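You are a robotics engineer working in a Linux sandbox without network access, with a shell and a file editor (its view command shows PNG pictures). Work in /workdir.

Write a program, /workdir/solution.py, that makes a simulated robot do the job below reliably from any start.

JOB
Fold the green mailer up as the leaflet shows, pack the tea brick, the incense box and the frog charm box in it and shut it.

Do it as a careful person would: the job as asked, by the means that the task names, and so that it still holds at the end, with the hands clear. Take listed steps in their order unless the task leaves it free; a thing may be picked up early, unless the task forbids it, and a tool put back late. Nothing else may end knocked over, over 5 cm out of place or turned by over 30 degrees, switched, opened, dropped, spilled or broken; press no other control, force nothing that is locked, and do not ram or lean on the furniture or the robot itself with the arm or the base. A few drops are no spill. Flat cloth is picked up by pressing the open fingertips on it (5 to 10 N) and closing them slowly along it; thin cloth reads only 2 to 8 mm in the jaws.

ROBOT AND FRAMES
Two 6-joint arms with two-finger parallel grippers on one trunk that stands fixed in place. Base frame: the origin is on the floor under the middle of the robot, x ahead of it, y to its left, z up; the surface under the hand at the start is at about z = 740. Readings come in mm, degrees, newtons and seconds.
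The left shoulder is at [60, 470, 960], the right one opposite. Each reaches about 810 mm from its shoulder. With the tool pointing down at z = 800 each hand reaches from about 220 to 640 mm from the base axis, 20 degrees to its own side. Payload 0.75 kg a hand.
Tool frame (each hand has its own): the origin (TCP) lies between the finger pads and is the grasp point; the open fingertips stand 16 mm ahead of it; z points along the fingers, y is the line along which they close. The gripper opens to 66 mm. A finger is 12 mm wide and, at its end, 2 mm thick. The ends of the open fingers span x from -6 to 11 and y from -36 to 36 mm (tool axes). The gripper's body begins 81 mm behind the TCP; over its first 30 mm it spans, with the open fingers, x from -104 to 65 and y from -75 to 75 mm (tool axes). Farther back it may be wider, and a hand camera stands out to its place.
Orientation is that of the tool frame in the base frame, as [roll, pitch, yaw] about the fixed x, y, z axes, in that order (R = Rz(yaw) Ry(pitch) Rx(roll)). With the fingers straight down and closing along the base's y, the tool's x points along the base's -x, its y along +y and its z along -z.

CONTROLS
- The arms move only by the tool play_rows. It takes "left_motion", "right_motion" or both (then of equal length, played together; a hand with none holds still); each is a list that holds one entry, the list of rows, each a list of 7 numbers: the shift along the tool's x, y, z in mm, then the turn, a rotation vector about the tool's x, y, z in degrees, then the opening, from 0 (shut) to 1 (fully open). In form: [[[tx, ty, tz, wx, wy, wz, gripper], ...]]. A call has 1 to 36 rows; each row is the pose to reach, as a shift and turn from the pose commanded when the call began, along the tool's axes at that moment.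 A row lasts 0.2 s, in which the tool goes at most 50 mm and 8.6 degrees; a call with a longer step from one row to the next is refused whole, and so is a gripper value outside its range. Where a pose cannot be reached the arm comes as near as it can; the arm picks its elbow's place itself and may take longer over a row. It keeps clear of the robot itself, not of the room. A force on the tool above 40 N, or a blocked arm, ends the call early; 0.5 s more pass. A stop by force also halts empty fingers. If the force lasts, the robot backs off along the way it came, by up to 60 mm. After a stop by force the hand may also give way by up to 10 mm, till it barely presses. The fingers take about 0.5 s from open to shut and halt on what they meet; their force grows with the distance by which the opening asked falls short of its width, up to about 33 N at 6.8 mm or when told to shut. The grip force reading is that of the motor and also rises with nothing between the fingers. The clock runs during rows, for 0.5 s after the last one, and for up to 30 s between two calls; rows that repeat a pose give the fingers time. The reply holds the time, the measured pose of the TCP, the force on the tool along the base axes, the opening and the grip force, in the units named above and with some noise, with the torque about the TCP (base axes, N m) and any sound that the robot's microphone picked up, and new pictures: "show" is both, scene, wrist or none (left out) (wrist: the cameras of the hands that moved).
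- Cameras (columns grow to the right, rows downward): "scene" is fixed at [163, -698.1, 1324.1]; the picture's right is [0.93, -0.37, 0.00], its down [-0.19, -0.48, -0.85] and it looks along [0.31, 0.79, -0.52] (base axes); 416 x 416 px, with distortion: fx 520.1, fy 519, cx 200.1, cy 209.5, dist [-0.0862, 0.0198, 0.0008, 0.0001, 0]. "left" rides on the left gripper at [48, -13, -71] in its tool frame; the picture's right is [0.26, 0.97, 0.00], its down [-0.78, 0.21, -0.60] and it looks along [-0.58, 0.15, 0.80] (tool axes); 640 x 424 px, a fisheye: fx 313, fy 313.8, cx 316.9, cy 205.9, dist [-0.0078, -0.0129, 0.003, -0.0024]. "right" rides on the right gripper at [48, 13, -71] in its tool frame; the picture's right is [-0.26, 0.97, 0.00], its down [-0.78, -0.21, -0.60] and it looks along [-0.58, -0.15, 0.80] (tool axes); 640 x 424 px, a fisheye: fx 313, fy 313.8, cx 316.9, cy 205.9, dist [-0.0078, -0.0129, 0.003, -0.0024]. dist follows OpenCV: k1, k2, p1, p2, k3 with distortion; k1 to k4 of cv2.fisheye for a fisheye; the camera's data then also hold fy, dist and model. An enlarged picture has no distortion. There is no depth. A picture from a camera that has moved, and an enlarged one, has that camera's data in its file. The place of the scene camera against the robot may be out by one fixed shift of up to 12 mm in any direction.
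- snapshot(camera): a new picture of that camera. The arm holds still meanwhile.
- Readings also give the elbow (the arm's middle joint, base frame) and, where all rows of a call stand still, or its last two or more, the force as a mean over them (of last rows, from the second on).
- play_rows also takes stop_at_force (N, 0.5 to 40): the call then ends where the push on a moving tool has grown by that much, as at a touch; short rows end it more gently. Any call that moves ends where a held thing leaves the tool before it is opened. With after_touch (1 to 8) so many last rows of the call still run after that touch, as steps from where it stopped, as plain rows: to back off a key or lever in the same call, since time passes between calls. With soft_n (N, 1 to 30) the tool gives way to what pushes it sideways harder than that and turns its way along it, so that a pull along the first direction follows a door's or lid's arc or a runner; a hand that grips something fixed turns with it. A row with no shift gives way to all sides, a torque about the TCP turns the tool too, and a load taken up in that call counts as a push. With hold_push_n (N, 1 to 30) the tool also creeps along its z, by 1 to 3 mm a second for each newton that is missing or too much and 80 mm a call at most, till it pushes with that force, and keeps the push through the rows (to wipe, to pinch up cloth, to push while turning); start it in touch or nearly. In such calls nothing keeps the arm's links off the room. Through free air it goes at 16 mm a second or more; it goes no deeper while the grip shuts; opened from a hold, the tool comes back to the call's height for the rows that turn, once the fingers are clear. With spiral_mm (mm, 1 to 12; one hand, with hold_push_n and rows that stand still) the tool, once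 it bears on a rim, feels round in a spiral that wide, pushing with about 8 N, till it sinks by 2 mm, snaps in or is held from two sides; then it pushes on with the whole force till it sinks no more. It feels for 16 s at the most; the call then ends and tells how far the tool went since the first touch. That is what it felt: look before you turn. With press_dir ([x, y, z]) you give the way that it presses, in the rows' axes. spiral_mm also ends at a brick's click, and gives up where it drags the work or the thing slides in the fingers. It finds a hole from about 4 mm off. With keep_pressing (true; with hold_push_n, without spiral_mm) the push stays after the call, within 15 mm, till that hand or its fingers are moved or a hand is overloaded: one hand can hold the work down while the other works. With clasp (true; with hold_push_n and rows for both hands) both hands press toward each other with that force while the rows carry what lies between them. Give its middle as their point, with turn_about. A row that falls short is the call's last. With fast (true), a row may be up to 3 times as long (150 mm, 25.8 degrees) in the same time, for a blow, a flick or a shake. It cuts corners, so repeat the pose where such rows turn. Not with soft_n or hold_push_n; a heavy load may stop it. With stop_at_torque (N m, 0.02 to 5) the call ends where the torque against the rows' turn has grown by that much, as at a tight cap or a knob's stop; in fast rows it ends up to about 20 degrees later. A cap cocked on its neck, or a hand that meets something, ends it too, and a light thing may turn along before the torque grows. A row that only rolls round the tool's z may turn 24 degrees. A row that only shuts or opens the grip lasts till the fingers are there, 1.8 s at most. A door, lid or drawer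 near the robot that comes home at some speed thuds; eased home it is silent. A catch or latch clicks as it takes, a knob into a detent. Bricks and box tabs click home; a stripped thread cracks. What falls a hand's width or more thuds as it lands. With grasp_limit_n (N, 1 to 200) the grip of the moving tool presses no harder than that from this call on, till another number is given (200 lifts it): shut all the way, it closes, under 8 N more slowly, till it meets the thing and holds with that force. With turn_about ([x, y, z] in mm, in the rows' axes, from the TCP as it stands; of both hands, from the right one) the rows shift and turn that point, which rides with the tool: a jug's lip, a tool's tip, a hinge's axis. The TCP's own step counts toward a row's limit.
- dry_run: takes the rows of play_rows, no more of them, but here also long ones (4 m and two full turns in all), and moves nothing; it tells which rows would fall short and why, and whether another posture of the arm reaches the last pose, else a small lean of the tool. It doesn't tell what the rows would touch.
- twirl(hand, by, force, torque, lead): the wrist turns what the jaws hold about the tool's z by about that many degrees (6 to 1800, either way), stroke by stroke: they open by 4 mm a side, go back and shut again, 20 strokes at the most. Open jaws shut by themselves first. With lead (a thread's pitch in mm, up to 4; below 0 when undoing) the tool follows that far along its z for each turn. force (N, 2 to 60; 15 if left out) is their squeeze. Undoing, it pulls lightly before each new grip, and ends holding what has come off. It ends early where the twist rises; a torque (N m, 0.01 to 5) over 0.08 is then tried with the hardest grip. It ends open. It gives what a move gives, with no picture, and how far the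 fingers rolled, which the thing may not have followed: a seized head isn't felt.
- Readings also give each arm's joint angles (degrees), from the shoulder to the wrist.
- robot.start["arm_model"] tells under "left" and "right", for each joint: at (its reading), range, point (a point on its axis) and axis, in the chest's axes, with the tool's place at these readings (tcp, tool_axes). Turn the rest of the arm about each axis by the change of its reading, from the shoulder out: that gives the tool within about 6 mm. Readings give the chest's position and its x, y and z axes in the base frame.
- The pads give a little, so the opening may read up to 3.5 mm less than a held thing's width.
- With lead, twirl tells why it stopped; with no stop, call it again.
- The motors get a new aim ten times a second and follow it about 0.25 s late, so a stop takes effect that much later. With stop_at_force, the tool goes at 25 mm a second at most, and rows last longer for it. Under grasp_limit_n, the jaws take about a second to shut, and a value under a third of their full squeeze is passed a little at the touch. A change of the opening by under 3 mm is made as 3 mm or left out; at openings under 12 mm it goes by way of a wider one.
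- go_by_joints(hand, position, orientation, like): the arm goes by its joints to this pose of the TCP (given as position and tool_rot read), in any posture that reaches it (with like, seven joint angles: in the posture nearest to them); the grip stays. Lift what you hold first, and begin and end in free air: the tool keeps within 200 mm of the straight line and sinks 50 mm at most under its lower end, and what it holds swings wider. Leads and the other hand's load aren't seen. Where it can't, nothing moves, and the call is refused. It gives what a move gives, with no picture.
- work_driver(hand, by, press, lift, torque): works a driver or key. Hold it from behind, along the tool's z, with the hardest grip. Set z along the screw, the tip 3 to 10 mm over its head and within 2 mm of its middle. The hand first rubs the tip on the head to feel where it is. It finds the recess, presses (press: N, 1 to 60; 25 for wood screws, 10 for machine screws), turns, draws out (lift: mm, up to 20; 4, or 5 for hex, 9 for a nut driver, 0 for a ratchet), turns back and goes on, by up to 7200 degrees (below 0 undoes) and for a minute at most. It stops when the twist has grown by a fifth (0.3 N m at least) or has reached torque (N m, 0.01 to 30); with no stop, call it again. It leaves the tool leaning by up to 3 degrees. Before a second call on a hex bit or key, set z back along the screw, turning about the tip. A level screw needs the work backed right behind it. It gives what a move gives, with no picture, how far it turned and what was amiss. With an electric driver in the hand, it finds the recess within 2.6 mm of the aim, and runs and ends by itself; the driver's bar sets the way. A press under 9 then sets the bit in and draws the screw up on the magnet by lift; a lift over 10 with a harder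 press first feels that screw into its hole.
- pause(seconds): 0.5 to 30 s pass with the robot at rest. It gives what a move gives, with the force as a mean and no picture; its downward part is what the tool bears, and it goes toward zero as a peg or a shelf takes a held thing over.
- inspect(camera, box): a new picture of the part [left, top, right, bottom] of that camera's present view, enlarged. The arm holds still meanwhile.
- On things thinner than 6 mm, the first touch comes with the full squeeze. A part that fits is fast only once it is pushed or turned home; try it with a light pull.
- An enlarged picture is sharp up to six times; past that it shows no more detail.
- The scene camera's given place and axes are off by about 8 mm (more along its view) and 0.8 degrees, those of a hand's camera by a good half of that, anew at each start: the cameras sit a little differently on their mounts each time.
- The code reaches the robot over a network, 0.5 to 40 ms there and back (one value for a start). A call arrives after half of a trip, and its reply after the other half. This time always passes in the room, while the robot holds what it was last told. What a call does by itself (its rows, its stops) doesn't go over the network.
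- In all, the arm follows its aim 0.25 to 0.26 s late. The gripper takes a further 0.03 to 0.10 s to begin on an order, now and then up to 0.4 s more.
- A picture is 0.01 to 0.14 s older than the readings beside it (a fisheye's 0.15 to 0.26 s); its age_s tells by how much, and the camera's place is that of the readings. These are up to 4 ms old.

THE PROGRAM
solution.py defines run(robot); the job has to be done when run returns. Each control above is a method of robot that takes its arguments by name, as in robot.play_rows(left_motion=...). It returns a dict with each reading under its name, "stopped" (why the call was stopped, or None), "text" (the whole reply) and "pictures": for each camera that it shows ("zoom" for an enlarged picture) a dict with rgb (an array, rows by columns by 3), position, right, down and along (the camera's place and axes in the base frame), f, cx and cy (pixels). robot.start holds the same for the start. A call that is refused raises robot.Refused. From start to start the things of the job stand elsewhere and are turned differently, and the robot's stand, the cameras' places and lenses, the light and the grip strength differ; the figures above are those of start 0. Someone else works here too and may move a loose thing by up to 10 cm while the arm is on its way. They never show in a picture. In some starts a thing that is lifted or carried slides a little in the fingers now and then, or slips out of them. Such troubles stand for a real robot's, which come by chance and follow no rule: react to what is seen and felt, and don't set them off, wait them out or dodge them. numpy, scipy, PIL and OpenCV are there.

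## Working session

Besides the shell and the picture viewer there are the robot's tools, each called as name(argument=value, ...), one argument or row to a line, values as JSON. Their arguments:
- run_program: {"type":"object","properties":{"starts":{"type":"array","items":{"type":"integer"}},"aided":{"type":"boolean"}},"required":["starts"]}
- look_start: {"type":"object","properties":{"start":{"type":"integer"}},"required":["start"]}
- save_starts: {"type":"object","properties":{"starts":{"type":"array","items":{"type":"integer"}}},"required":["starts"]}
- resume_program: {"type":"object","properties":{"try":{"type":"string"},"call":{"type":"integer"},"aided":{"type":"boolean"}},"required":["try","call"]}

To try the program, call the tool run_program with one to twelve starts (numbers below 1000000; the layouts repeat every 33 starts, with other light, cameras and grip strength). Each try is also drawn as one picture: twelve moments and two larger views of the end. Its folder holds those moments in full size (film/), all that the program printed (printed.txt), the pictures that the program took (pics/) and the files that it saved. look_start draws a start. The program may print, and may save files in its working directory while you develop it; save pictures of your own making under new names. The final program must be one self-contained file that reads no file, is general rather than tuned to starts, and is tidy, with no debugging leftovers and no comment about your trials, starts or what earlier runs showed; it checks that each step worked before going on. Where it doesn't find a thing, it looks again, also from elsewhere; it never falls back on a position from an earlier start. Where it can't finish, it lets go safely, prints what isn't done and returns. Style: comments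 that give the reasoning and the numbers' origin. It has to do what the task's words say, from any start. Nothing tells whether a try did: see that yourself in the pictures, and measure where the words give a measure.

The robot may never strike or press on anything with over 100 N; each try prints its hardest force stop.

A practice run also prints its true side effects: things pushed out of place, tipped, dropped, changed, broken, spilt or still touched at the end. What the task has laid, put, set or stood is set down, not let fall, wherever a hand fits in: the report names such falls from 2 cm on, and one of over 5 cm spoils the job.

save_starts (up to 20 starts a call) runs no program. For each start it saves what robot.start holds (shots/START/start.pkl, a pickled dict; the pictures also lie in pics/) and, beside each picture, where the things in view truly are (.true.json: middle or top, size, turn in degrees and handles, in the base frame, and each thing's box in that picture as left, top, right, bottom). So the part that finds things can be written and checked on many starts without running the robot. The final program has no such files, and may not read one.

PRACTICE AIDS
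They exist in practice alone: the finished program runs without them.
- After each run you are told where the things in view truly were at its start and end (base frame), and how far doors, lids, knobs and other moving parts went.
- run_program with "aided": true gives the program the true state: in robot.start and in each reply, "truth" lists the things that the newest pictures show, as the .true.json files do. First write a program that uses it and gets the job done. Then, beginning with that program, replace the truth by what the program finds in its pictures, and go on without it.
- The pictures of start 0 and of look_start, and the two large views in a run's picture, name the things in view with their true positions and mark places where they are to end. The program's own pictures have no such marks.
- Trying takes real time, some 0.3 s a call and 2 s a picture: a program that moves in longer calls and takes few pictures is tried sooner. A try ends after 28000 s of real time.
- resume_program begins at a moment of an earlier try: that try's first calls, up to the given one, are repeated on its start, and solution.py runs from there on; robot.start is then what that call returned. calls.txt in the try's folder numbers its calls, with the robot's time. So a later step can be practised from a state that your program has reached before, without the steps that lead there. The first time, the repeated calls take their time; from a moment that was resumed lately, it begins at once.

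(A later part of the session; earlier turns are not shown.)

```bash
cd /workdir && ls runs | tail -30; cut -c1-260 runs/074*/printed.txt | tail -40
```

```text
059_start22
060_start22
061_start22
062_start22
063_start22
064_start22
065_start22
066_start22
067_start22
068_start22
069_start22
070_start22
071_start22
072_start22
073_start22
074_start22
075_start22
076_start22
077_start22
078_start22
079_start22
080_start22
081_start0
081_start1
081_start14
081_start17
081_start23
081_start26
081_start3
081_start7
   choose (-90, 0) 32.0
   pin [  0. -40.   3.] [ 0.1 -0.2 -1. ]
   press [ 5.  6. 23.]
cam at -11.0 147.4 50.1 miss -1.0 1.2 -1.4 F -1 2 -1 gap 46.1 0.2 | oF 4 6 24 | m 387.8 8.0 -1.2 0.0 back=88.6 S+=4.6 T+=6.2 I+=68.0
pinched at -9.6 167.4 48.8 miss 0.4 -1.6 1.4 F 0 -0 0 gap 1.8 32.1 | oF 5 5 23 | m 387.8 8.0 -1.2 0.0 S+=6.3 T+=6.9 I+=66.4
   pin [  0. -20.   3.] [ 0.1  0.2 -1. ]
   press [ 2.  3. 20.]
pulled at -11.3 121.3 106.2 miss -1.3 0.5 -3.2 F 2 -1 -6 gap 1.8 32.0 | oF 1 3 22 | m 387.4 8.6 -0.9 0.0 S+=62.9 T+=-0.0 I+=27.2
pulled own -1,0,-3 oth -0,0,-1 m 387 9 -1 0 | 
rest own -1,1,1 oth -0,0,-1 m 387 9 -1 0 | BE+=86.6 I+=40.4
   choose (180, 0, 0, -25) 29.5
   choose (90, 0, -33, -48) 17.0
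front held at 10.4 298.7 267.2 miss -0.3 0.3 2.6 F 0 -0 -0 gap 53.0 0.2 | oF 3 4 5 | m 386.6 8.3 -1.6 0.0 
up at -25.8 166.5 23.2 miss -0.8 -0.4 -1.1 F 0 -0 -1 gap 0.0 22.3 | oF 2 3 6 | m 386.1 8.0 -1.2 0.0 S+=28.7 T+=0.8
half at -23.8 142.0 66.9 miss 1.2 0.3 0.8 F -0 -1 -1 gap 0.0 22.2 | oF 3 2 6 | m 386.1 8.0 -1.2 0.0 S+=44.9
stop at -25.9 68.4 85.1 miss -0.9 0.9 -0.5 F -2 3 2 gap 0.0 22.9 | oF 1 2 6 | m 386.1 7.7 -1.3 0.0 BE+=90.1 S+=90.4 T+=7.1 I+=60.7
flat at -24.0 60.4 78.1 miss 1.0 0.4 2.1 F -2 3 1 gap 0.0 22.6 | oF 2 2 7 | m 386.1 7.7 -1.3 0.0 T+=10.5 I+=80.0
(0, -5, -8) at -25.4 57.7 75.4 miss -0.4 -0.3 2.4 F -3 5 10 gap 0.0 22.5 | oF 1 2 6 | m 386.1 7.7 -1.3 0.0 T+=27.5 I+=68.1
(0, -8, -16) at -25.7 56.8 75.0 miss -0.7 -1.2 2.0 F -1 5 15 gap 0.0 22.0 | oF 2 3 6 | m 386.1 7.7 -1.3 0.0 T+=33.5 I+=64.4
(0, -6, -24) at -25.6 58.1 69.6 miss -0.6 0.1 -3.4 F 2 0 17 gap 0.0 23.1 | oF 1 2 5 | m 386.1 7.7 -1.3 0.0 S+=86.1 T+=85.8 I+=35.0
raised own 1,0,-2 oth -1,-1,-1 m 386 8 -1 0 | S+=46.6 T+=43.7 I+=43.5
! 513 ['stops so far: 1, the hardest at 45 N', 'stopped in row 5 (left hand): the force on the tool passed its limit at 45 N (the readings are from after the stop); the commanded pose is now the measured one']
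FAIL 515 Trouble('a move was cut short: stopped in row 5 (left hand): the force on the tool passed its limit at 45 N (the readings are from after the stop); the commanded pose is now the measured one') ['trial:1451', 'make_side:1237', 'go:669', 'play:666']
ERR own -0,0,0 oth 0,-0,-0 m 388 4 -3 0 | FE+=97.6 BE+=95.0 S+=50.4 T+=70.4 I+=47.4
```

```bash
cd /workdir && for s in 0 3 7 17 23 26; do echo "== $s"; grep -v "stops so far" runs/081_start$s/trace.txt | awk '/mark fold_ears/{f=1} f' | grep -E "loaded| up at|stop at|ironed|over at|down at" | head -6 | cut -c1-150; done; for s in 0 1 3 7 14 17 23 26; do echo $s $(grep -c TROUBLE runs/081_start$s/trace.txt) $(tr '\n' ' ' < runs/081_start$s/marks.txt); done
```

```text
== 0
351    loaded at 23 206 7 miss 0.1 2.7 -0.3 F -2 12 13 gap 43.5 | oF 2 -4 26 | m 409.4 6.0 -0.2 0.0 
352    up at 21 156 71 miss -1.7 -2.6 -1.0 F 1 2 2 gap 19.5 | oF -0 -5 25 | m 409.4 5.7 -0.4 0.0 T+=8 I+=81
390    stop at -10 67 87 miss 0.1 -0.3 1.7 F -1 1 1 gap 0.0 | oF 0 -0 7 | m 406.4 5.0 -1.0 0.0 S+=90 T+=9 I+=70
394    ironed at -18 52 71 miss -8.3 -6.0 -1.8 F 0 -5 16 gap 0.0 | oF -0 2 7 | m 406.4 5.0 -1.0 0.0 back=75 BE+=127 S+=83 I+=104
406    over at 1 83 31 miss 0.7 -0.4 5.8 F -3 4 -1 gap 15.0 | oF -2 -2 8 | m 406.2 5.0 -0.8 0.0 FE+=91 T+=50 I+=121
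408    down at 0 86 22 miss 0.4 2.2 -3.3 F 4 -4 17 gap 8.5 | oF -0 0 7 | m 406.8 4.6 -1.3 0.0 I+=119
== 3
352    loaded at 21 207 5 miss -1.5 3.7 -0.6 F -2 12 11 gap 41.8 | oF 1 -5 30 | m 402.4 0.0 1.0 0.0 
353    up at 21 155 70 miss -1.6 -3.5 -1.1 F 2 -0 2 gap 19.4 | oF 1 -5 32 | m 402.4 -0.1 1.0 0.0 T+=8 I+=80
391    stop at -25 69 87 miss -0.4 1.1 1.4 F -2 3 1 gap 0.0 | oF -0 -1 8 | m 400.6 0.2 0.2 0.0 S+=90 T+=8 I+=59
395    ironed at -26 58 71 miss -1.3 -0.5 -1.7 F 2 1 18 gap 0.0 | oF -3 -4 13 | m 400.6 0.2 0.2 0.0 S+=88 T+=67 I+=37
404    over at 1 83 27 miss 1.3 -0.1 1.7 F 1 0 1 gap 15.0 | oF -1 -1 8 | m 401.6 0.0 -0.2 0.0 back=84 FE+=90 T+=62 I+=110
406    down at -1 86 17 miss -1.2 2.9 -8.5 F 4 -5 14 gap 8.7 | oF -1 -0 8 | m 401.8 0.0 0.0 0.0 T+=65 I+=115
== 7
386    loaded at 21 208 5 miss -0.6 3.9 -0.5 F -4 12 10 gap 40.3 | oF 0 -5 20 | m 406.6 0.0 -0.2 0.0 
387    up at 22 158 69 miss -0.2 -0.6 -1.5 F 1 3 4 gap 21.0 | oF 1 -5 25 | m 406.3 -1.6 -0.6 0.0 T+=4 I+=80
425    stop at -9 68 88 miss 0.7 0.8 2.4 F -1 2 2 gap 0.0 | oF -1 -1 8 | m 405.2 -0.4 -1.3 0.0 S+=90 T+=10 I+=63
429    ironed at -19 52 69 miss -8.7 -5.9 -3.9 F 2 -6 15 gap 0.0 | oF -1 0 9 | m 405.2 -0.4 -1.3 0.0 BE+=110 S+=83 I+=105
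438    over at 4 82 31 miss 3.5 -1.4 5.6 F 1 -1 0 gap 16.6 | oF -2 -3 10 | m 405.6 -0.6 -1.7 0.0 T+=45 I+=123
440    down at 3 86 24 miss 2.7 2.2 -1.3 F 6 -6 17 gap 8.6 | oF 1 0 9 | m 405.8 -0.8 -1.9 0.0 T+=60 I+=119
== 17
321    loaded at 21 207 4 miss -1.2 4.6 -0.7 F -3 14 12 gap 38.5 | oF 1 -6 27 | m 406.6 7.0 2.2 0.0 
322    up at 16 158 61 miss -6.2 0.3 -7.8 F -1 3 -0 gap 3.3 | oF 3 -2 29 | m 406.3 5.4 2.0 0.0 S+=12 T+=16 I+=61
357    stop at -6 69 87 miss 3.5 1.9 1.1 F 1 3 2 gap 0.0 | oF 0 -1 9 | m 404.8 6.0 2.0 0.0 FE+=97 S+=91 T+=18 I+=51
361    ironed at -18 53 69 miss -8.4 -5.3 -3.6 F -1 -3 17 gap 0.0 | oF 0 -0 8 | m 404.8 6.0 2.0 0.0 FE+=92 BE+=97 S+=80 T+=13 I+=102
368    over at 2 80 30 miss 2.1 -3.0 4.6 F 2 -4 -0 gap 16.2 | oF -1 -0 9 | m 404.8 5.6 1.9 0.0 T+=46 I+=123
370    down at 3 84 28 miss 2.6 0.3 2.8 F 3 -2 23 gap 8.4 | oF 0 0 8 | m 405.0 5.4 1.9 0.0 T+=61 I+=119
== 23
316    loaded at 21 206 5 miss -0.7 4.3 -0.8 F -3 13 11 gap 40.0 | oF 0 -7 23 | m 409.2 -11.4 -0.7 0.0 
317    up at 20 156 70 miss -1.6 -1.5 -1.6 F -0 3 1 gap 12.6 | oF -0 -8 23 | m 408.8 -12.8 -1.3 0.0 T+=8 I+=81
352    stop at -9 67 88 miss 0.8 0.0 2.0 F 1 1 1 gap 0.0 | oF -0 1 6 | m 405.2 -14.0 -3.2 0.0 S+=90 T+=10 I+=65
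356    ironed at -19 52 71 miss -8.9 -6.4 -2.3 F -0 -4 18 gap 0.0 | oF 0 1 7 | m 405.4 -14.0 -3.0 0.0 back=73 BE+=115 S+=82 I+=105
366    over at 2 82 30 miss 2.0 -1.2 4.5 F 0 0 -0 gap 17.3 | oF -1 -1 8 | m 406.4 -14.0 -3.0 0.0 BE+=90 T+=50 I+=120
368    down at 2 85 22 miss 1.6 1.9 -3.1 F 5 -5 18 gap 8.7 | oF -0 2 7 | m 406.4 -14.0 -3.0 0.0 T+=60
== 26
348    loaded at 18 206 4 miss -2.9 3.2 -0.9 F -3 13 13 gap 40.9 | oF 4 3 25 | m 398.4 -2.4 0.3 0.0 
349    up at 19 155 70 miss -2.3 -3.1 -1.0 F 1 1 2 gap 16.3 | oF 2 -2 24 | m 398.3 -3.1 0.1 0.0 T+=9 I+=80
384    stop at -9 68 88 miss 0.8 0.4 2.5 F -0 1 2 gap 0.0 | oF -0 -0 7 | m 397.2 -3.6 -1.3 0.0 FE+=94 S+=90 T+=10 I+=63
388    ironed at -21 52 70 miss -10.5 -5.6 -2.8 F -0 -4 17 gap 0.0 | oF 1 2 7 | m 397.2 -3.6 -1.3 0.0 back=74 FE+=93 BE+=118 S+=84 I+=104
398    over at 2 82 31 miss 2.1 -1.3 5.8 F -0 1 1 gap 16.1 | oF 2 -0 8 | m 398.2 -3.6 -1.1 0.0 FE+=90 T+=50 I+=121
400    down at 3 84 30 miss 2.7 1.2 4.4 F 1 -1 27 gap 8.4 | oF 2 2 6 | m 398.2 -3.8 -1.2 0.0 T+=60 I+=119
0 3 cal 47 make_room 101 front1 134 back 198 square 223 raise_walls 238 ears 334 fold_ears 334
1 2 cal 47 make_room 111 front1 132 back 201 square 226 raise_walls 243 ears 330 fold_ears 330
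3 2 cal 47 make_room 104 front1 124 back 192 square 217 raise_walls 231 ears 304 fold_ears 332
7 3 cal 47 make_room 130 front1 151 back 217 square 242 raise_walls 259 ears 369 fold_ears 369
14 1 cal 47 make_room 100
17 2 cal 47 make_room 101 front1 122 back 187 square 212 raise_walls 229 ears 302 fold_ears 302
23 2 cal 47 make_room 102 front1 126 back 191 square 216 raise_walls 231 ears 299 fold_ears 299
26 2 cal 47 make_room 98 front1 133 back 198 square 223 raise_walls 240 ears 320 fold_ears 320
```

```bash
cd /workdir && for s in 0 1 3 7 14 17 23 26; do echo "== $s"; grep -v "stops so far" runs/081_start$s/trace.txt | awk '/mark fold_ears/{exit} 1' | grep -E "TROUBLE|stage . \[.*[2-9].*\]|loaded| up at|!" | cut -c1-170; done; cat src/dry.py
```

```text
== 0
95 # sliding the mailer into place 1 stage 1 [2] m 347 -7 44 
117    loaded at -93 45 6 miss -0.4 0.6 -0.1 F -10 -1 4 gap 47.0 | oF 6 -1 20 | m 351.0 -5.4 44.8 0.0 
118    up at -68 47 55 miss 5.0 1.9 1.4 F -0 0 0 gap 22.0 | oF 6 -2 23 | m 351.0 -5.4 44.8 0.0 front=4
129    loaded at -95 46 4 miss -3.3 0.7 -0.4 F -18 0 14 gap 41.0 | oF 9 -5 22 | m 351.0 -5.2 44.6 0.0 
130    up at -73 47 38 miss -0.9 1.5 -9.7 F 0 -1 -0 gap 34.2 | oF 9 -4 24 | m 351.0 -5.2 44.6 0.0 front=49
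134 # lifting the front wall -1 stage 1 [2] m 348 -9 44 front=21
152    loaded at 260 23 6 miss 6.7 1.9 -1.3 F 13 -1 6 gap 31.5 | oF 1 2 31 | m 353.6 -3.2 45.1 0.0 
153    up at 237 24 54 miss 6.6 2.6 -1.4 F 12 -3 7 gap 31.0 | oF 1 2 31 | m 353.6 -3.6 45.0 0.0 tuck=52
223 # sliding the mailer into place 1 stage 1 [2] m 396 -1 2 
301 # folding the ears in 1 stage 1 [2] m 402 1 -2 front=69 FE+=93
== 1
82 # setting the frog charm box aside 1 stage 1 [2] m 354 115 -27 
105 # sliding the mailer into place 1 stage 1 [2] m 351 9 -45 
127    loaded at -96 46 4 miss -4.0 0.9 -0.8 F -16 0 14 gap 41.3 | oF 7 3 28 | m 352.6 13.0 -45.2 0.0 
128    up at -82 45 45 miss -9.2 0.4 -7.0 F -18 0 8 gap 42.2 | oF 6 0 28 | m 353.0 12.8 -45.1 0.0 front=38
151    loaded at 259 20 7 miss 4.7 1.6 -1.1 F 14 -5 9 gap 40.0 | oF 3 1 28 | m 357.8 8.0 -45.4 0.0 
152    up at 237 21 53 miss 5.7 3.1 -3.4 F 12 -1 6 gap 39.7 | oF -7 1 29 | m 358.2 10.0 -46.1 0.0 tuck=48
226 # sliding the mailer into place 1 stage 1 [2] m 399 2 -1 
== 3
98 # sliding the mailer into place 1 stage 1 [2] m 351 8 -44 
119    loaded at -95 46 6 miss -3.8 1.4 -0.4 F -16 1 12 gap 43.1 | oF 6 3 24 | m 355.4 12.0 -43.6 0.0 
120    up at -80 46 45 miss -8.2 1.0 -8.7 F -18 1 6 gap 49.0 | oF 6 2 24 | m 355.4 12.0 -43.6 0.0 front=36
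143    loaded at 257 21 5 miss 4.2 1.5 -0.1 F 14 0 8 gap 37.6 | oF -3 -0 27 | m 359.9 7.8 -43.9 0.0 
144    up at 238 22 50 miss 7.1 2.5 -3.3 F 12 -0 6 gap 37.2 | oF -4 1 28 | m 360.0 8.8 -44.2 0.0 tuck=48
217 # sliding the mailer into place 1 stage 1 [2] m 395 -0 -1 
== 7
54 TROUBLE Trouble('the tea brick is not in the jaws') ['<lambda>:1675', 'set_aside:1555', 'move:1514', 'pick:1497']
75 # setting the tea brick aside 1 stage 1 [2] m 309 65 -35 
99 # setting the incense box aside 1 stage 1 [2] m 309 65 -35 
146    loaded at -92 46 6 miss -0.0 0.6 -0.1 F -11 -0 5 gap 50.2 | oF 7 -1 22 | m 357.8 14.4 -44.9 0.0 
147    up at -79 46 46 miss -6.7 0.7 -7.7 F -15 0 3 gap 49.6 | oF 7 0 23 | m 357.8 14.4 -44.9 0.0 front=37
170    loaded at 257 20 7 miss 3.8 1.9 -1.1 F 13 -1 9 gap 38.2 | oF -3 0 26 | m 363.0 9.6 -44.8 0.0 
171    up at 239 21 50 miss 8.2 3.1 -6.4 F 12 2 5 gap 38.2 | oF -5 -0 29 | m 363.1 11.0 -45.3 0.0 tuck=45
242 # sliding the mailer into place 1 stage 1 [2] m 397 1 -1 
332 # folding the ears in 1 stage 1 [2] m 396 2 -1 front=68 FE+=93
== 14
94 # sliding the mailer into place 1 stage 1 [2] m 351 -8 44 
115    loaded at -97 48 3 miss -4.5 1.4 -0.8 F -16 -0 19 gap 38.9 | oF 6 5 23 | m 363.0 -12.6 43.0 0.0 
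116    up at -69 48 48 miss 4.3 2.0 -3.0 F 1 -0 -1 gap 15.1 | oF 7 2 24 | m 364.0 -11.8 43.4 0.0 front=4
128    loaded at -92 47 6 miss 1.7 1.2 0.7 F -10 -1 3 gap 50.9 | oF 9 -1 23 | m 363.6 -11.8 43.3 0.0 
129    up at -83 47 35 miss -9.0 1.1 -12.0 F -13 -1 4 gap 50.1 | oF 9 1 24 | m 363.6 -11.8 43.3 0.0 front=32
133 # lifting the front wall -1 stage 0 [2] m 353 -9 44 front=11
141    loaded at -94 46 4 miss -3.4 1.5 -0.2 F -22 0 12 gap 38.7 | oF 10 -1 23 | m 363.6 -11.6 43.2 0.0 
142    up at -86 45 24 miss -14.1 1.3 -15.0 F -22 -0 8 gap 40.0 | oF 10 -1 24 | m 364.0 -11.0 43.5 0.0 front=29
146 # lifting the front wall -1 stage 0 [3] m 353 -8 44 front=11
153    loaded at -95 47 4 miss -2.4 1.2 0.6 F -24 0 12 gap 37.5 | oF 12 7 22 | m 364.0 -11.2 43.5 0.0 
154    up at -88 47 24 miss -13.5 1.2 -14.3 F -27 1 7 gap 38.1 | oF 12 5 24 | m 364.2 -11.0 43.7 0.0 front=29
158 # lifting the front wall -1 stage 0 [4] m 353 -8 44 front=12
158 TROUBLE Trouble('lifting the front wall') ['trial:1849', 'raise_walls:1687', 'achieve:1633']
== 17
95 # sliding the mailer into place 1 stage 1 [2] m 351 7 -44 
117    loaded at -97 46 3 miss -4.0 0.8 -0.4 F -15 1 11 gap 38.0 | oF 6 4 28 | m 348.2 11.8 -43.9 0.0 
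118    up at -84 46 44 miss -10.5 0.7 -7.2 F -24 2 10 gap 35.4 | oF 7 1 28 | m 348.6 11.2 -44.0 0.0 front=38
140    loaded at 257 21 6 miss 4.8 1.9 -0.8 F 14 -2 9 gap 39.8 | oF -4 -0 28 | m 354.0 6.3 -44.3 0.0 
141    up at 238 22 50 miss 8.0 2.8 -4.4 F 11 -1 5 gap 39.6 | oF -6 -0 29 | m 354.0 7.6 -44.8 0.0 tuck=47
212 # sliding the mailer into place 1 stage 1 [2] m 397 -0 -1 
== 23
86 # sliding the mailer into place 1 stage 1 [2] m 353 -7 44 
121    loaded at -97 46 3 miss -4.1 -0.4 -0.5 F -18 0 10 gap 40.8 | oF 6 2 29 | m 350.2 -15.6 43.1 0.0 
122    up at -83 46 42 miss -9.7 -0.6 -9.2 F -21 1 7 gap 44.2 | oF 7 0 30 | m 350.4 -15.6 43.2 0.0 front=36
144    loaded at 259 22 6 miss 6.3 2.5 -1.2 F 15 -4 10 gap 33.8 | oF -7 -1 23 | m 353.1 -13.4 43.3 0.0 
145    up at 239 24 51 miss 8.3 4.1 -4.6 F 11 3 6 gap 33.7 | oF -8 -0 25 | m 353.7 -14.8 44.0 0.0 tuck=47
216 # sliding the mailer into place 1 stage 1 [2] m 397 -2 2 
== 26
82 # sliding the mailer into place 1 stage 1 [2] m 347 5 -44 
115    loaded at -98 46 5 miss -4.4 0.5 -0.9 F -17 2 14 gap 35.3 | oF 6 -1 25 | m 349.0 4.8 -44.6 0.0 
116    up at -70 48 50 miss 3.5 2.9 -2.5 F 0 0 -2 gap 13.9 | oF 6 -0 28 | m 349.6 4.2 -45.1 0.0 front=7
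128    loaded at -95 44 5 miss -5.2 -0.3 -0.7 F -21 0 8 gap 37.8 | oF 9 3 30 | m 349.4 4.0 -45.2 0.0 
129    up at -75 45 37 miss -3.7 1.0 -8.2 F -5 -0 -0 gap 33.1 | oF 9 3 31 | m 349.6 3.8 -45.1 0.0 front=47
133 # lifting the front wall 1 stage 1 [2] m 349 6 -45 front=20
152    loaded at 257 22 2 miss 4.9 1.3 -0.8 F 12 3 9 gap 40.1 | oF 1 2 25 | m 352.8 1.4 -44.9 0.0 
153    up at 236 23 48 miss 6.4 2.6 -3.3 F 10 1 5 gap 39.9 | oF -0 2 27 | m 353.2 3.3 -46.0 0.0 tuck=48
223 # sliding the mailer into place 1 stage 1 [2] m 395 1 -1 
# [L=layout] dry.py trial.py : runs a trial without the robot, printing margins per move
import pickle,glob,sys,time,os
open('/workdir/tmp/all%d.py'%os.getpid(),'w').write(src:=''.join(open(f).read() for f in sorted(glob.glob('/workdir/src/[a-s]_*.py'))+['/workdir/src/z_dev.py']+sys.argv[1:2]))
os.rename('/workdir/tmp/all%d.py'%os.getpid(),'/workdir/tmp/all.py')
exec(compile(src,'/workdir/tmp/all.py','exec'))
LAY=pickle.load(open('/workdir/tmp/lay.pkl','rb')); V=int(os.environ.get('V',1))
class Fake:
    start=pickle.load(open('/workdir/shots/14/start.pkl','rb'))
    class Refused(Exception): pass
class Dry(Dev):
    def __init__(s,L):
        super().__init__(Fake); s.T={}; s.lay=LAY[L]; t=s.lay['green mailer']; s.mailer=Mailer(*t['centre'][:2],wrap(t['yaw']+90)); s.acc={}; s.rows=0
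        if 'M' in os.environ: s.mailer=Mailer(*eval(os.environ['M']))
        for a in s.arms.values(): a.goal=a.q=a.sent=s.PARK.copy()
    def call(s,c,**k):
        for a in s.arms.values():
            a.q=a.goal.copy(); a.force=-a.push; a.gap=a.grip*66 or (s.want if k.get('grasp_limit_n')==8 or a.load else 55 if k.get('grasp_limit_n')==3 else 0)
        s.clicks+=1; s.t+=.5+.2*max([len(v[0]) for n,v in k.items() if n.endswith('motion')]+[0]); s.n+=1
        return {'stopped':None,'text':''}
    def photo(s,a): pass
    def by_joints(s,a,q): a.goal=a.q=a.sent=q.copy()
    def play(s,tr,**o):
        for a,rows in tr.items():
            ot=s.arms[-a.sign]; O=hand_points(*ot.pose(ot.goal),ot.grip)
            for q,g,_ in rows:
                p,R=a.pose(q); P=hand_points(p,R,g)
                v=[a.ease(q),deck_distance(P),hand_distance(p,R,g,O) if len(tr)==1 else 60,P[-len(BODY_POINTS):,2].min()-TABLE,leaflet_distance(P),np.abs(P[P[:,2]<TABLE+45,1]).max(initial=0)*-1]
                s.acc[a.name]=np.minimum(s.acc.get(a.name,[999]*6),v)
        super().play(tr,**o)
    def say(s,*w):
        if V or w[0] in('TROUBLE',) or str(w[1:2])=="('aside',)": print(*[round(x,1) if isinstance(x,float) else x for x in w])
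    def report_stage(s,what,stage,tried):
        if s.acc: s.say('      ease/deck/hand/table/leaf/low y',*[f"{h} {v.round().astype(int)}" for h,v in s.acc.items()]); s.acc={}
        s.say('#',what,s.side,stage,tried,'t',s.t)
    def see_mailer(s,v): pass
    def see_items(s,v): pass
    def mark(s,n): pass
    def look_at(s,i,a): s.want=i.size[1]; s.things[i.name]=i.cloud()
    def drag(s,i): a=i.at; super().drag(i); print('drag',i.name,fm(i.at[:2]-a[:2]))
    def true_item(s,i):
        t=s.lay[i.name]; i.at,i.yaw=vec(*t['centre'][:2],TABLE),t['yaw']; s.things[i.name]=i.cloud()
    def tie(s): pass
    def survey(s): pass
for L in eval(os.environ.get('L','22')+','):
    t=time.time(); b=Dry(L)
    try: trial(b); r='ok'
    except Trouble as e: b.report_trouble(e); r='FAIL'
    print('layout',L,r,'cpu %.0f'%(time.time()-t),'sim %.0f'%b.t,'calls',b.n,flush=True)
```

```bash
cd /workdir && cp -r src dev/src_081
cd src && python3 - <<'EOF'
import re
s=open('g_fold.py').read()
s=s.replace("""        self.go(arm, *[start.moved(push=-10 * UP - 3 * way * k) for k in (0, 0, 0, .5, 1, 1, 1)], grasp_limit_n=3)
""","""        touch = min(3, .4 * preload)
        self.go(arm, *[start.moved(push=-10 * UP - touch * way * k) for k in (0, 0, 0, .5, 1, 1, 1)], grasp_limit_n=touch)
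""")
s=s.replace("""for k in (.5, .75, 1, 1)], grasp_limit_n=.6 * preload)""","""for k in (.5, .75, 1, 1)], grasp_limit_n=.5 * preload)""")
s=s.replace("""        self.go(arm, *(start.moved(rise(a), push=min((a - first) / 4, 2.5) * flap.along(a + 90) - preload * flap.along(a))
""","""        self.go(arm, *(start.moved(rise(a), push=min((a - first) / 4, preload / 5) * flap.along(a + 90) - preload * flap.along(.6 * a))
""")
a=s.index("    def iron_strokes(self):"); b=s.index("        clamp = roll[-1].moved(grip=0)")
s=s[:a]+'''    def roll_strokes(self):
        """Poses in which the inner finger stands the side up, and those in which it then takes the inner wall down
        into the box while the outer finger comes in behind the side wall."""
        def rolled(curl, clear):
            top, lean = min(.92 * curl, 88), np.interp(curl, (0, 100, 140), (35, 28, 0))
            point = self.spot(('inner', 1), vec(0, INNER + np.interp(curl, (90, 115, 180), (30, 36, 44)), -1.5),
                              zip(SIDE_CREASES, (90, top, curl - top)))
            grip = np.clip((SIDE + clear - point[1]) / cos(lean) / 66, 0, 1)
            return finger_at(point, turn(-12 * Y) @ upright(180, 0, lean), Y, grip)
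        side, curl = self.fold(('side', 1)) - 6, self.fold(*SIDE_CREASES[1:])
        if curl < 60:
            # While the two upper creases are whole, the flank of the finger can push the side up by its end.
            rise = [self.behind(SIDE_FLAP, (90, 12), a, 40 - a / 18, 36, 0).moved(-.8 * Y * curl)
                    for a in [side, *steps(side, 90, 5)]]
            rise, curl = [rise[0].moved(vec(0, 45, 35)), rise[0].moved(vec(0, 15, -5)), *rise], 0
            clear = (0, 30, 80, 98), (0, 16, 16, 3)
        else:
            # Once they are broken, the outer finger has to: pushed down early, the inner wall would jam on the ears.
            curl, clear = min(curl, 100) - 12, ((0, 180), (3, 3))
            hinge, upright_side = vec(0, SIDE, CARD / 2), rolled(curl, 3)
            rise = [upright_side.turned(hinge, (a - 90) * X) for a in [side, *steps(side, 90, 5)]]
            rise = [rise[0].moved(-60 * rise[0].axes[:, 2], grip=1), rise[0].moved(grip=1), *rise]
        return rise, [rolled(a, np.interp(a, *clear)) for a in steps(curl, 176, 5)]

    def roll_side(self):
        """Rolls the inner wall over, squeezes it to the side wall and presses both down till the tab clicks."""
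        arm, clicks = self.own, self.clicks
        if not self.other.push.any() or self.aim(self.other).at[2] < 30:
            self.hands_off()
            self.locate()
            rise, roll = self.roll_strokes()
            self.hold_front(self.sweep(arm, rise + roll + [roll[-1].moved(90 * UP, grip=.5)]), force=14)
        rise, roll = self.roll_strokes()
        self.approach(arm, rise + roll)
        self.go(arm, *rise, speed=10)
        self.peek('stood')
        for k in range(0, len(roll), 6):
            self.go(arm, *roll[k:k + 6], speed=10)
            self.peek('over')
'''+s[b:]
open('g_fold.py','w').write(s)
s=open('c_card.py').read()
s=s.replace("INNER_FLAP = Flap(SIDE_CREASES[1:], ('inner', 1), (22, INNER_END))","SIDE_FLAP = Flap(SIDE_CREASES[:1], ('inner', 1), (22, INNER_END))")
open('c_card.py','w').write(s)
s=open('j_plan.py').read()
a=s.index("                         (lambda n: self.scoop(INNER_FLAP"); b=s.index("                         (lambda _: self.roll_side()")
s=s[:a]+"""                         (lambda n: self.scoop(SIDE_FLAP, 68, [(12, 10), (6, 0), (6, -20), (0, -20)], 3.5 + n),
                          self.bent_by(20, ('side', 1))),
"""+s[b:]
s=s.replace("""self.scoop(FRONT_FLAP, 45, [(22, 35)], 10 + 3 * n),
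                                                self.bent_by(12, 'front')), tries=4)""","""self.scoop(FRONT_FLAP, 50, [(22, 35)], 12 + 1.5 * n),
                                                self.bent_by(12, 'front')), tries=6)""")
open('j_plan.py','w').write(s)
s=open('z_dev.py').read()
s=s.replace("and 'joints allow' not in l and l.strip()]","and 'joints allow' not in l and 'stops so far' not in l and l.strip()]")
open('z_dev.py','w').write(s)
s=open('dry.py').read()
s=s.replace("55 if k.get('grasp_limit_n')==3 else 0","55 if k.get('grasp_limit_n',9)<=3 else 0")
open('dry.py','w').write(s)
EOF
sed -i 's/\.moved(-.8 \* Y \* curl)$/.moved(-22 * X - .5 * curl * Y)/' g_fold.py
cat > t2.py <<'EOF'
def trial(b):
    if not b.T and 'STATE' not in globals():
        b.mailer=Mailer(*SQUARE_PLACE,{'front':70,'back':76,'lid':0,'tuck':15,**{(w+' ear',s):92 for w in('front','back') for s in(1,-1)}}); b.station=SQUARE_PLACE
        if os.environ.get('RE'): b.expect({('side',1):47,('top',1):45,('inner',1):60})
    b.make_sides(); b.mark('make_sides')
EOF
L=1 python3 dry.py t2.py; RE=1 L=1 python3 dry.py t2.py | head -8
```

```text
      ease/deck/hand/table/leaf/low y left [ 67 163  50 202 207   0] right [ 67 163  50 201 207   0]
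# raising the side walls and rolling them in 1 0 [0, 0] t 6.6
     choose (90, 0) 32.0
     pin [12. 10.  3.] [ 0.2  0.1 -1. ] 15.6
     press [ 0.  0. 26.]
     press [0. 0. 8.]
      ease/deck/hand/table/leaf/low y right [ 30  58  50  80 148 -27] left [  33  122   29   77  131 -266]
# raising the side walls and rolling them in 1 1 [1, 0] t 71.5
TROUBLE Trouble('the left hand cannot make its stroke') ['<lambda>:1695', 'roll_side:1270', 'sweep:812']
      ease/deck/hand/table/leaf/low y right [ 30  90  50  80 148 -27]
# raising the side walls and rolling them in 1 1 [1, 1] t 87.9
TROUBLE Trouble('the left hand cannot make its stroke') ['<lambda>:1695', 'roll_side:1270', 'sweep:812']
# raising the side walls and rolling them in 1 1 [1, 2] t 87.9
TROUBLE Trouble('the left hand cannot make its stroke') ['<lambda>:1695', 'roll_side:1270', 'sweep:812']
# raising the side walls and rolling them in 1 1 [1, 3] t 87.9
TROUBLE Trouble('raising the side walls and rolling them in') ['trial:1825', 'make_sides:1692', 'achieve:1613']
layout 1 FAIL cpu 2 sim 88 calls 25
      ease/deck/hand/table/leaf/low y left [ 67 163  50 202 207   0] right [ 67 163  50 201 207   0]
# raising the side walls and rolling them in 1 1 [0, 0] t 6.6
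TROUBLE Trouble('the left hand cannot make its stroke') ['<lambda>:1695', 'roll_side:1270', 'sweep:812']
# raising the side walls and rolling them in 1 1 [0, 1] t 6.6
TROUBLE Trouble('the left hand cannot make its stroke') ['<lambda>:1695', 'roll_side:1270', 'sweep:812']
# raising the side walls and rolling them in 1 1 [0, 2] t 6.6
TROUBLE Trouble('the left hand cannot make its stroke') ['<lambda>:1695', 'roll_side:1270', 'sweep:812']
# raising the side walls and rolling them in 1 1 [0, 3] t 6.6
```

```bash
cd /workdir/src && cat > t3.py <<'EOF'
def trial(b):
    b.mailer=Mailer(*SQUARE_PLACE,{'front':70,'back':76,'lid':0,'tuck':15,**{(w+' ear',s):92 for w in('front','back') for s in(1,-1)}}); b.station=SQUARE_PLACE
    for sh in ((33,0,0),(47,45,60)):
        b.expect(dict(zip(SIDE_CREASES,sh)))
        rise,roll=b.roll_strokes()
        for p in (rise+roll)[::2]:
            at=b.to_base(p); print(fm(p.at),'|',fm(p.axes[:,2],2),'%.2f'%p.grip,[(fm(q),round(b.own.ease(q))) for q in b.own.postures(*at)])
EOF
L=1 python3 dry.py t3.py
```

```text
0 250 64 | 0.21 -0.61 -0.77 0.00 [('17 18 132 83 32 127', 32), ('17 18 132 -97 -32 -53', 32)]
0 205 29 | 0.21 -0.61 -0.77 0.00 [('25 26 128 98 28 118', 28), ('25 26 128 -82 -28 -62', 28)]
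0 193 49 | 0.21 -0.60 -0.77 0.00 [('27 23 127 91 26 128', 26), ('27 23 127 -89 -26 -52', 26)]
0 178 67 | 0.21 -0.59 -0.78 0.00 [('30 20 125 83 25 138', 25), ('30 20 125 -97 -25 -42', 25)]
0 160 81 | 0.21 -0.59 -0.78 0.00 [('33 19 122 75 23 150', 23), ('33 19 122 -105 -23 -30', 23)]
0 140 93 | 0.21 -0.58 -0.79 0.00 [('36 19 119 67 22 161', 22), ('36 19 119 -113 -22 -19', 22)]
0 118 101 | 0.21 -0.57 -0.79 0.00 [('39 19 116 58 22 171', 19), ('39 19 116 -122 -22 -9', 22)]
0 99 105 | 0.21 -0.56 -0.80 0.00 [('41 21 112 -128 -22 0', 22)]
0 90 105 | 0.17 -0.57 -0.80 0.05 [('41 22 109 -131 -25 -4', 25)]
1 89 100 | 0.17 -0.56 -0.81 0.26 [('41 23 109 -132 -24 -3', 24)]
2 89 95 | 0.17 -0.55 -0.82 0.46 [('42 23 109 -133 -24 -2', 24)]
2 87 90 | 0.18 -0.54 -0.82 0.61 [('42 24 108 -134 -23 -0', 23)]
3 85 85 | 0.18 -0.53 -0.83 0.70 [('42 25 107 -136 -23 2', 23)]
3 82 80 | 0.18 -0.52 -0.84 0.77 [('43 26 107 -138 -23 4', 23)]
3 81 74 | 0.18 -0.51 -0.84 0.83 [('43 27 106 -139 -22 5', 22)]
3 79 68 | 0.18 -0.50 -0.85 0.88 [('44 28 106 39 22 -173', 17), ('44 28 106 -141 -22 7', 22)]
3 77 63 | 0.18 -0.49 -0.85 0.87 [('44 29 105 38 22 -171', 19), ('44 29 105 -142 -22 9', 22)]
3 73 59 | 0.18 -0.48 -0.86 0.77 [('45 30 104 35 21 -168', 21), ('45 30 104 -145 -21 12', 21)]
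2 70 54 | 0.19 -0.44 -0.88 0.72 [('46 31 102 27 22 -160', 22), ('46 31 102 -153 -22 20', 22)]
2 69 50 | 0.20 -0.33 -0.92 0.70 [('48 32 98 9 28 -141', 28), ('48 32 98 -171 -28 39', 19)]
1 70 47 | 0.20 -0.22 -0.96 0.66 [('51 34 93 -2 36 -129', 36)]
0 71 43 | 0.21 -0.10 -0.97 0.61 [('53 37 88 -9 44 -122', 44), ('53 37 88 171 -44 58', 19)]
0 73 40 | 0.21 0.00 -0.98 0.55 [('54 40 83 -13 51 -119', 45), ('54 40 83 167 -51 61', 23)]
0 75 34 | 0.21 0.00 -0.98 0.48 [('54 40 84 -13 50 -118', 45), ('54 40 84 167 -50 62', 23)]
0 78 30 | 0.21 0.00 -0.98 0.40 [('54 40 84 -13 49 -118', 45), ('54 40 84 167 -49 62', 23)]
0 82 27 | 0.21 0.00 -0.98 0.30 [('53 40 85 -13 48 -118', 45), ('53 40 85 167 -48 62', 23)]
-9 181 66 | 0.18 -0.96 -0.20 1.00 [('16 42 128 115 74 91', 43), ('16 42 128 -65 -74 -89', 43)]
2 124 54 | 0.18 -0.96 -0.20 0.69 [('25 45 121 123 71 94', 40), ('25 45 121 -57 -71 -86', 40)]
2 114 60 | 0.18 -0.92 -0.36 0.69 [('28 38 122 121 57 98', 47), ('28 38 122 -59 -57 -82', 47)]
2 104 63 | 0.18 -0.84 -0.51 0.69 [('32 33 120 116 43 106', 43), ('32 33 120 -64 -43 -74', 43)]
2 93 65 | 0.18 -0.74 -0.65 0.69 [('36 29 117 104 30 120', 30), ('36 29 117 -76 -30 -60', 30)]
2 82 65 | 0.18 -0.62 -0.76 0.69 [('41 28 111 77 21 150', 21), ('41 28 111 -103 -21 -30', 21)]
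2 71 63 | 0.18 -0.48 -0.86 0.69 [('45 29 104 35 22 -168', 22), ('45 29 104 -145 -22 12', 22)]
2 70 56 | 0.18 -0.47 -0.86 0.72 [('45 30 103 34 21 -167', 21), ('45 30 103 -146 -21 13', 21)]
2 70 52 | 0.19 -0.39 -0.90 0.71 [('47 31 100 17 25 -149', 25), ('47 31 100 -163 -25 31', 25)]
1 70 49 | 0.20 -0.27 -0.94 0.69 [('50 33 95 3 32 -134', 32)]
1 70 45 | 0.21 -0.16 -0.97 0.64 [('52 36 90 -6 40 -125', 40)]
0 72 42 | 0.21 -0.04 -0.98 0.58 [('54 39 85 -11 48 -120', 46), ('54 39 85 169 -48 60', 21)]
0 74 37 | 0.21 0.00 -0.98 0.52 [('54 40 83 -13 50 -118', 45), ('54 40 83 167 -50 62', 23)]
0 77 32 | 0.21 0.00 -0.98 0.44 [('54 40 84 -13 49 -118', 45), ('54 40 84 167 -49 62', 23)]
0 80 28 | 0.21 0.00 -0.98 0.35 [('54 40 85 -13 49 -118', 45), ('54 40 85 167 -49 62', 23)]
0 83 25 | 0.21 0.00 -0.98 0.24 [('53 40 86 -13 48 -118', 45), ('53 40 86 167 -48 62', 23)]
layout 1 ok cpu 0 sim 0 calls 0
```

```bash
cd /workdir/src && python3 - <<'EOF'
s=open('g_fold.py').read()
a=s.index("    def roll_strokes(self):"); b=s.index("    def roll_side(self):")
s=s[:a]+'''    def roll_strokes(self):
        """Poses in which a finger stands the side up, and those in which the inner finger then takes the inner wall
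        down into the box while the outer one comes in behind the side wall."""
        def tool(lean):
            return turn(-12 * Y) @ upright(180, 0, lean)

        def rolled(curl):
            top, lean = min(.92 * curl, 88), np.interp(curl, (105, 145), (20, 0))
            point = self.spot(('inner', 1), vec(0, INNER + np.interp(curl, (90, 115, 180), (30, 36, 44)), -1.5),
                              zip(SIDE_CREASES, (90, top, curl - top)))
            outside = SIDE + np.interp(curl, (0, 30, 85, 100), (0, 16, 16, 3))
            return finger_at(point, tool(lean), Y, np.clip((outside - point[1]) / cos(lean) / 66, 0, 1))
        first, curl = self.fold(('side', 1)) - 5, self.fold(*SIDE_CREASES[1:])
        sides = [first, *steps(first, 90, 5)]
        if curl < 75:
            # While the upper creases are whole, the flank of the shut hand pushes the side up by its end.
            ends = [self.spot(('inner', 1), vec(0, INNER_END, 0), {('side', 1): a}) for a in sides]
            leans = np.interp(sides, (45, 90), (6, 20))
            rise = [Pose(end - 36 * vec(0, sin(lean - 25), cos(lean - 25)), tool(lean)) for end, lean in zip(ends, leans)]
            curl = 1.3 * curl
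        else:
            # Once they are broken, the outer finger does it: pushed down early, the inner wall jams on the ears.
            folds = [self.spot(('side', 1), vec(0, TOP - np.interp(a, (55, 90), (2, 12)), -1.5), {('side', 1): a}) for a in sides]
            rise, curl = [finger_at(fold, tool(18), -Y) for fold in folds], 100
        return [rise[0].moved(vec(0, 14, 50)), rise[0].moved(12 * Y), *rise], [rolled(a) for a in steps(curl, 176, 5)]

'''+s[b:]
open('g_fold.py','w').write(s)
EOF
L=1 python3 dry.py t3.py | cut -c1-90;  L=1 python3 dry.py t2.py
```

```text
0 238 82 | 0.21 -0.10 -0.97 0.00 [('36 15 118 -4 34 -142', 34)]
0 224 32 | 0.21 -0.10 -0.97 0.00 [('38 23 117 -6 27 -138', 27)]
0 212 51 | 0.21 -0.10 -0.97 0.00 [('39 21 115 -6 31 -137', 31)]
0 196 69 | 0.21 -0.12 -0.97 0.00 [('41 20 112 -5 34 -136', 34)]
0 176 83 | 0.20 -0.17 -0.96 0.00 [('42 20 110 -1 35 -138', 35)]
0 154 94 | 0.20 -0.22 -0.95 0.00 [('43 20 108 2 35 -140', 35)]
0 130 101 | 0.20 -0.27 -0.94 0.00 [('44 21 105 5 35 -141', 35)]
0 105 105 | 0.20 -0.32 -0.93 0.00 [('46 22 103 8 34 -142', 34), ('46 22 103 -172 -34 38', 
0 90 105 | 0.20 -0.34 -0.92 0.04 [('47 24 101 10 34 -143', 34), ('47 24 101 -170 -34 37', 
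1 89 102 | 0.20 -0.34 -0.92 0.23 [('47 24 101 10 33 -143', 33), ('47 24 101 -170 -33 37', 
1 89 99 | 0.20 -0.34 -0.92 0.41 [('47 24 101 10 33 -143', 33), ('47 24 101 -170 -33 37', 2
1 87 95 | 0.20 -0.34 -0.92 0.55 [('47 25 101 10 32 -143', 32), ('47 25 101 -170 -32 37', 2
1 85 90 | 0.20 -0.34 -0.92 0.63 [('47 26 100 10 32 -143', 32), ('47 26 100 -170 -32 37', 2
2 82 85 | 0.20 -0.34 -0.92 0.70 [('47 27 100 10 31 -143', 31), ('47 27 100 -170 -31 37', 2
2 81 80 | 0.20 -0.34 -0.92 0.76 [('47 27 100 10 31 -143', 31), ('47 27 100 -170 -31 37', 2
2 79 74 | 0.20 -0.34 -0.92 0.81 [('47 28 100 10 30 -143', 30), ('47 28 100 -170 -30 37', 2
2 78 67 | 0.20 -0.34 -0.92 0.84 [('47 29 100 10 29 -143', 29), ('47 29 100 -170 -29 37', 2
2 74 62 | 0.20 -0.34 -0.92 0.76 [('48 30 99 10 28 -142', 28), ('48 30 99 -170 -28 38', 20)
2 70 57 | 0.20 -0.34 -0.92 0.69 [('48 31 98 10 28 -142', 28), ('48 31 98 -170 -28 38', 20)
1 69 52 | 0.20 -0.28 -0.94 0.69 [('49 33 96 3 32 -135', 32)]
1 70 47 | 0.20 -0.20 -0.96 0.66 [('51 35 92 -3 37 -128', 37)]
0 71 43 | 0.21 -0.11 -0.97 0.61 [('52 37 88 -8 43 -123', 43), ('52 37 88 172 -43 57', 18)]
0 73 39 | 0.21 -0.03 -0.98 0.55 [('54 39 84 -12 49 -119', 46), ('54 39 84 168 -49 61', 22)
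0 75 34 | 0.21 0.00 -0.98 0.48 [('54 40 84 -13 50 -118', 45), ('54 40 84 167 -50 62', 23)]
0 78 30 | 0.21 0.00 -0.98 0.40 [('54 40 84 -13 49 -118', 45), ('54 40 84 167 -49 62', 23)]
0 82 27 | 0.21 0.00 -0.98 0.30 [('53 40 85 -13 48 -118', 45), ('53 40 85 167 -48 62', 23)]
-2 121 103 | 0.20 -0.31 -0.93 1.00 [('44 21 106 9 33 -144', 33), ('44 21 106 -171 -33 36',
-2 107 53 | 0.20 -0.31 -0.93 1.00 [('46 28 105 10 26 -144', 26), ('46 28 105 -170 -26 36',
-2 100 60 | 0.20 -0.31 -0.93 1.00 [('47 28 103 8 28 -142', 28), ('47 28 103 -172 -28 38', 
-2 90 65 | 0.20 -0.31 -0.93 1.00 [('47 28 101 7 29 -140', 29), ('47 28 101 -173 -29 40', 1
-2 80 68 | 0.20 -0.31 -0.93 1.00 [('48 29 99 6 31 -139', 31), ('48 29 99 -174 -31 41', 16)
-2 69 68 | 0.20 -0.31 -0.93 1.00 [('49 30 97 6 32 -137', 32)]
-2 60 66 | 0.20 -0.31 -0.93 1.00 [('50 31 95 5 32 -136', 32)]
1 70 53 | 0.20 -0.30 -0.93 0.69 [('49 32 97 6 30 -137', 30)]
1 70 49 | 0.20 -0.22 -0.95 0.67 [('51 34 93 -1 35 -130', 35)]
1 71 45 | 0.21 -0.14 -0.97 0.63 [('52 36 90 -6 41 -125', 41), ('52 36 90 174 -41 55', 16)]
0 72 41 | 0.21 -0.06 -0.98 0.58 [('53 38 86 -10 46 -121', 46), ('53 38 86 170 -46 59', 20)
0 74 37 | 0.21 0.00 -0.98 0.51 [('54 40 83 -13 50 -118', 45), ('54 40 83 167 -50 62', 23)]
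0 77 32 | 0.21 0.00 -0.98 0.44 [('54 40 84 -13 49 -118', 45), ('54 40 84 167 -49 62', 23)]
0 80 28 | 0.21 0.00 -0.98 0.34 [('54 40 85 -13 48 -118', 45), ('54 40 85 167 -48 62', 23)]
0 83 25 | 0.21 0.00 -0.98 0.24 [('53 40 86 -13 48 -118', 45), ('53 40 86 167 -48 62', 23)]
layout 1 ok cpu 0 sim 0 calls 0
      ease/deck/hand/table/leaf/low y left [ 67 163  50 202 207   0] right [ 67 163  50 201 207   0]
# raising the side walls and rolling them in 1 0 [0, 0] t 6.6
     choose (90, 0) 32.0
     pin [12. 10.  3.] [ 0.2  0.1 -1. ] 15.6
     press [ 0.  0. 26.]
     press [0. 0. 8.]
      ease/deck/hand/table/leaf/low y right [ 30  58  50  80 148 -27] left [  33  122   29   77  131 -266]
# raising the side walls and rolling them in 1 1 [1, 0] t 71.5
     choose (90, 0, -46) 14.4
     side True 34
      ease/deck/hand/table/leaf/low y right [ 15  42  50  56 148 -49] left [  26   76   37  102  170 -245]
# raising the side walls and rolling them in 1 2 [1, 1] t 195.3
# raising the side walls and rolling them in -1 0 [0, 0] t 195.3
     choose (90, 0) 32.0
     pin [6. 0. 3.] [ 0.2 -0.  -1. ] 4.9
     press [ 0.  0. 26.]
     press [0. 0. 8.]
      ease/deck/hand/table/leaf/low y left [ 21  54  50  80 153 -23] right [  33  122   24   77  131 -266]
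# raising the side walls and rolling them in -1 1 [1, 0] t 260.0
     choose (90, 0, -40) 15.6
     side True 33
      ease/deck/hand/table/leaf/low y left [ 29  77  46  79 153 -23] right [  26   76   13  102  170 -245]
# raising the side walls and rolling them in -1 2 [1, 1] t 379.2
layout 1 ok cpu 4 sim 379 calls 118
```

```bash
cd /workdir/src && cat > t2.py <<'EOF'
def trial(b):
    for step in(b.make_sides,b.pack,b.close_lid):
        step(); b.mark(step.__name__)
EOF
ST=081/fold_ears ./mk.sh t2.py
```

```text
081_start0 ['fold_ears 334']
081_start1 ['fold_ears 330']
081_start17 ['fold_ears 302']
081_start23 ['fold_ears 299']
081_start26 ['fold_ears 320']
081_start3 ['fold_ears 332']
081_start7 ['fold_ears 369']
```

resume_program(
  try="081_start1",
  call=330,
  aided=true,
)

```text
start 1: the program ran to its end; ended at 1141 s after 58 calls; force stops 0; side effects: post box is still touched; picture: runs/082_start1/film.png
truly, at the start (base frame, mm): green mailer middle [355.0, 115.0, 741.0], turned -117.0 degrees; tea brick middle [559.0, 344.0, 748.0], turned 152.0 degrees; green mailer inside top [358.0, 113.0, 743.0], turned -117.0 degrees; incense box middle [499.0, -146.0, 748.0], turned -55.0 degrees; frog charm box middle [588.0, -175.0, 748.0], turned -116.0 degrees; green mailer right lid wing middle [457.0, -50.0, 741.0], turned to 0.0 degrees (shut 90.0, open 0.0); green mailer right back ear middle [380.0, -18.0, 741.0], turned to 0.0 degrees (shut 90.0, open 0.0); green mailer right inner wall middle [267.0, -59.0, 741.0], turned to -0.0 degrees (shut 90.0, open 0.0); green mailer right wall top middle [284.0, -27.0, 741.0], turned to -0.0 degrees (shut 90.0, open 0.0); green mailer right outer wall middle [300.0, 6.0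, 741.0], turned to -0.0 degrees (shut 90.0, open 0.0); green mailer lid middle [504.0, 40.0, 741.0], turned to -0.0 degrees (shut 90.0, open 0.0); green mailer back wall middle [430.0, 77.0, 741.0], turned to -0.0 degrees (shut 90.0, open 0.0); green mailer left front ear middle [329.0, 248.0, 741.0], turned to -0.0 degrees (shut 90.0, open 0.0); green mailer left outer wall middle [410.0, 224.0, 741.0], turned to -0.0 degrees (shut 90.0, open 0.0); green mailer tuck flap middle [574.0, 5.0, 741.0], turned to -0.0 degrees (shut 90.0, open 0.0); green mailer left wall top middle [426.0, 257.0, 741.0], turned to -0.0 degrees (shut 90.0, open 0.0)
truly, at the end (base frame, mm): green mailer middle [402.0, 2.0, 741.0], turned -90.0 degrees; tea brick middle [559.0, 344.0, 748.0], turned 152.0 degrees; green mailer inside top [406.0, 2.0, 743.0], turned -90.0 degrees; incense box middle [504.0, -286.0, 748.0], turned 1.0 degrees; frog charm box middle [292.0, -268.0, 748.0], turned -90.0 degrees; green mailer back wall middle [462.0, 2.0, 774.0], turned to 72.7 degrees (shut 90.0, open 0.0); green mailer front wall middle [339.0, 1.0, 772.0], turned to 68.8 degrees (shut 90.0, open 0.0); green mailer left back ear middle [440.0, 86.0, 779.0], turned to 90.5 degrees (shut 90.0, open 0.0); green mailer left front ear middle [360.0, 85.0, 779.0], turned to 92.3 degrees (shut 90.0, open 0.0); green mailer right back ear middle [441.0, -83.0, 779.0], turned to 91.4 degrees (shut 90.0, open 0.0); green mailer right front ear middle [360.0, -82.0, 779.0], turned to 92.8 degrees (shut 90.0, open 0.0); green mailer left outer wall middle [401.0, 124.0, 742.0], turned to 0.0 degrees (shut 90.0, open 0.0); green mailer lid middle [486.0, 2.0, 852.0], turned to 0.3 degrees (shut 90.0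, open 0.0); green mailer right outer wall middle [402.0, -121.0, 742.0], turned to 0.0 degrees (shut 90.0, open 0.0); green mailer left wall top middle [401.0, 160.0, 742.0], turned to 5.1 degrees (shut 90.0, open 0.0); green mailer left lid wing middle [486.0, 103.0, 852.0], turned to 0.1 degrees (shut 90.0, open 0.0)
truly, parts that move: green mailer right lid wing turns from 90 (shut) to 0 (open) degrees: 0 at the start, 0 to 0.1 on the way, 0.1 at the end; green mailer right back ear turns from 90 (shut) to 0 (open) degrees: 0 at the start, -32 to 170.9 on the way, 91.4 at the end; green mailer right inner wall turns from 90 (shut) to 0 (open) degrees: -0 at the start, -0 to 0.2 on the way, 0.1 at the end; green mailer right wall top turns from 90 (shut) to 0 (open) degrees: -0 at the start, -0.2 to 0.2 on the way, 0.2 at the end; green mailer right outer wall turns from 90 (shut) to 0 (open) degrees: -0 at the start, -0 to -0 on the way, 0 at the end; green mailer lid turns from 90 (shut) to 0 (open) degrees: -0 at the start, -0 to 7.2 on the way, 0.3 at the end; green mailer back wall turns from 90 (shut) to 0 (open) degrees: -0 at the start, -0 to 150 on the way, 72.7 at the end; green mailer left front ear turns from 90 (shut) to 0 (open) degrees: -0 at the start, -26.8 to 172 on the way, 92.3 at the end
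FAIL 388 Trouble('raising the side walls and rolling them in')
```

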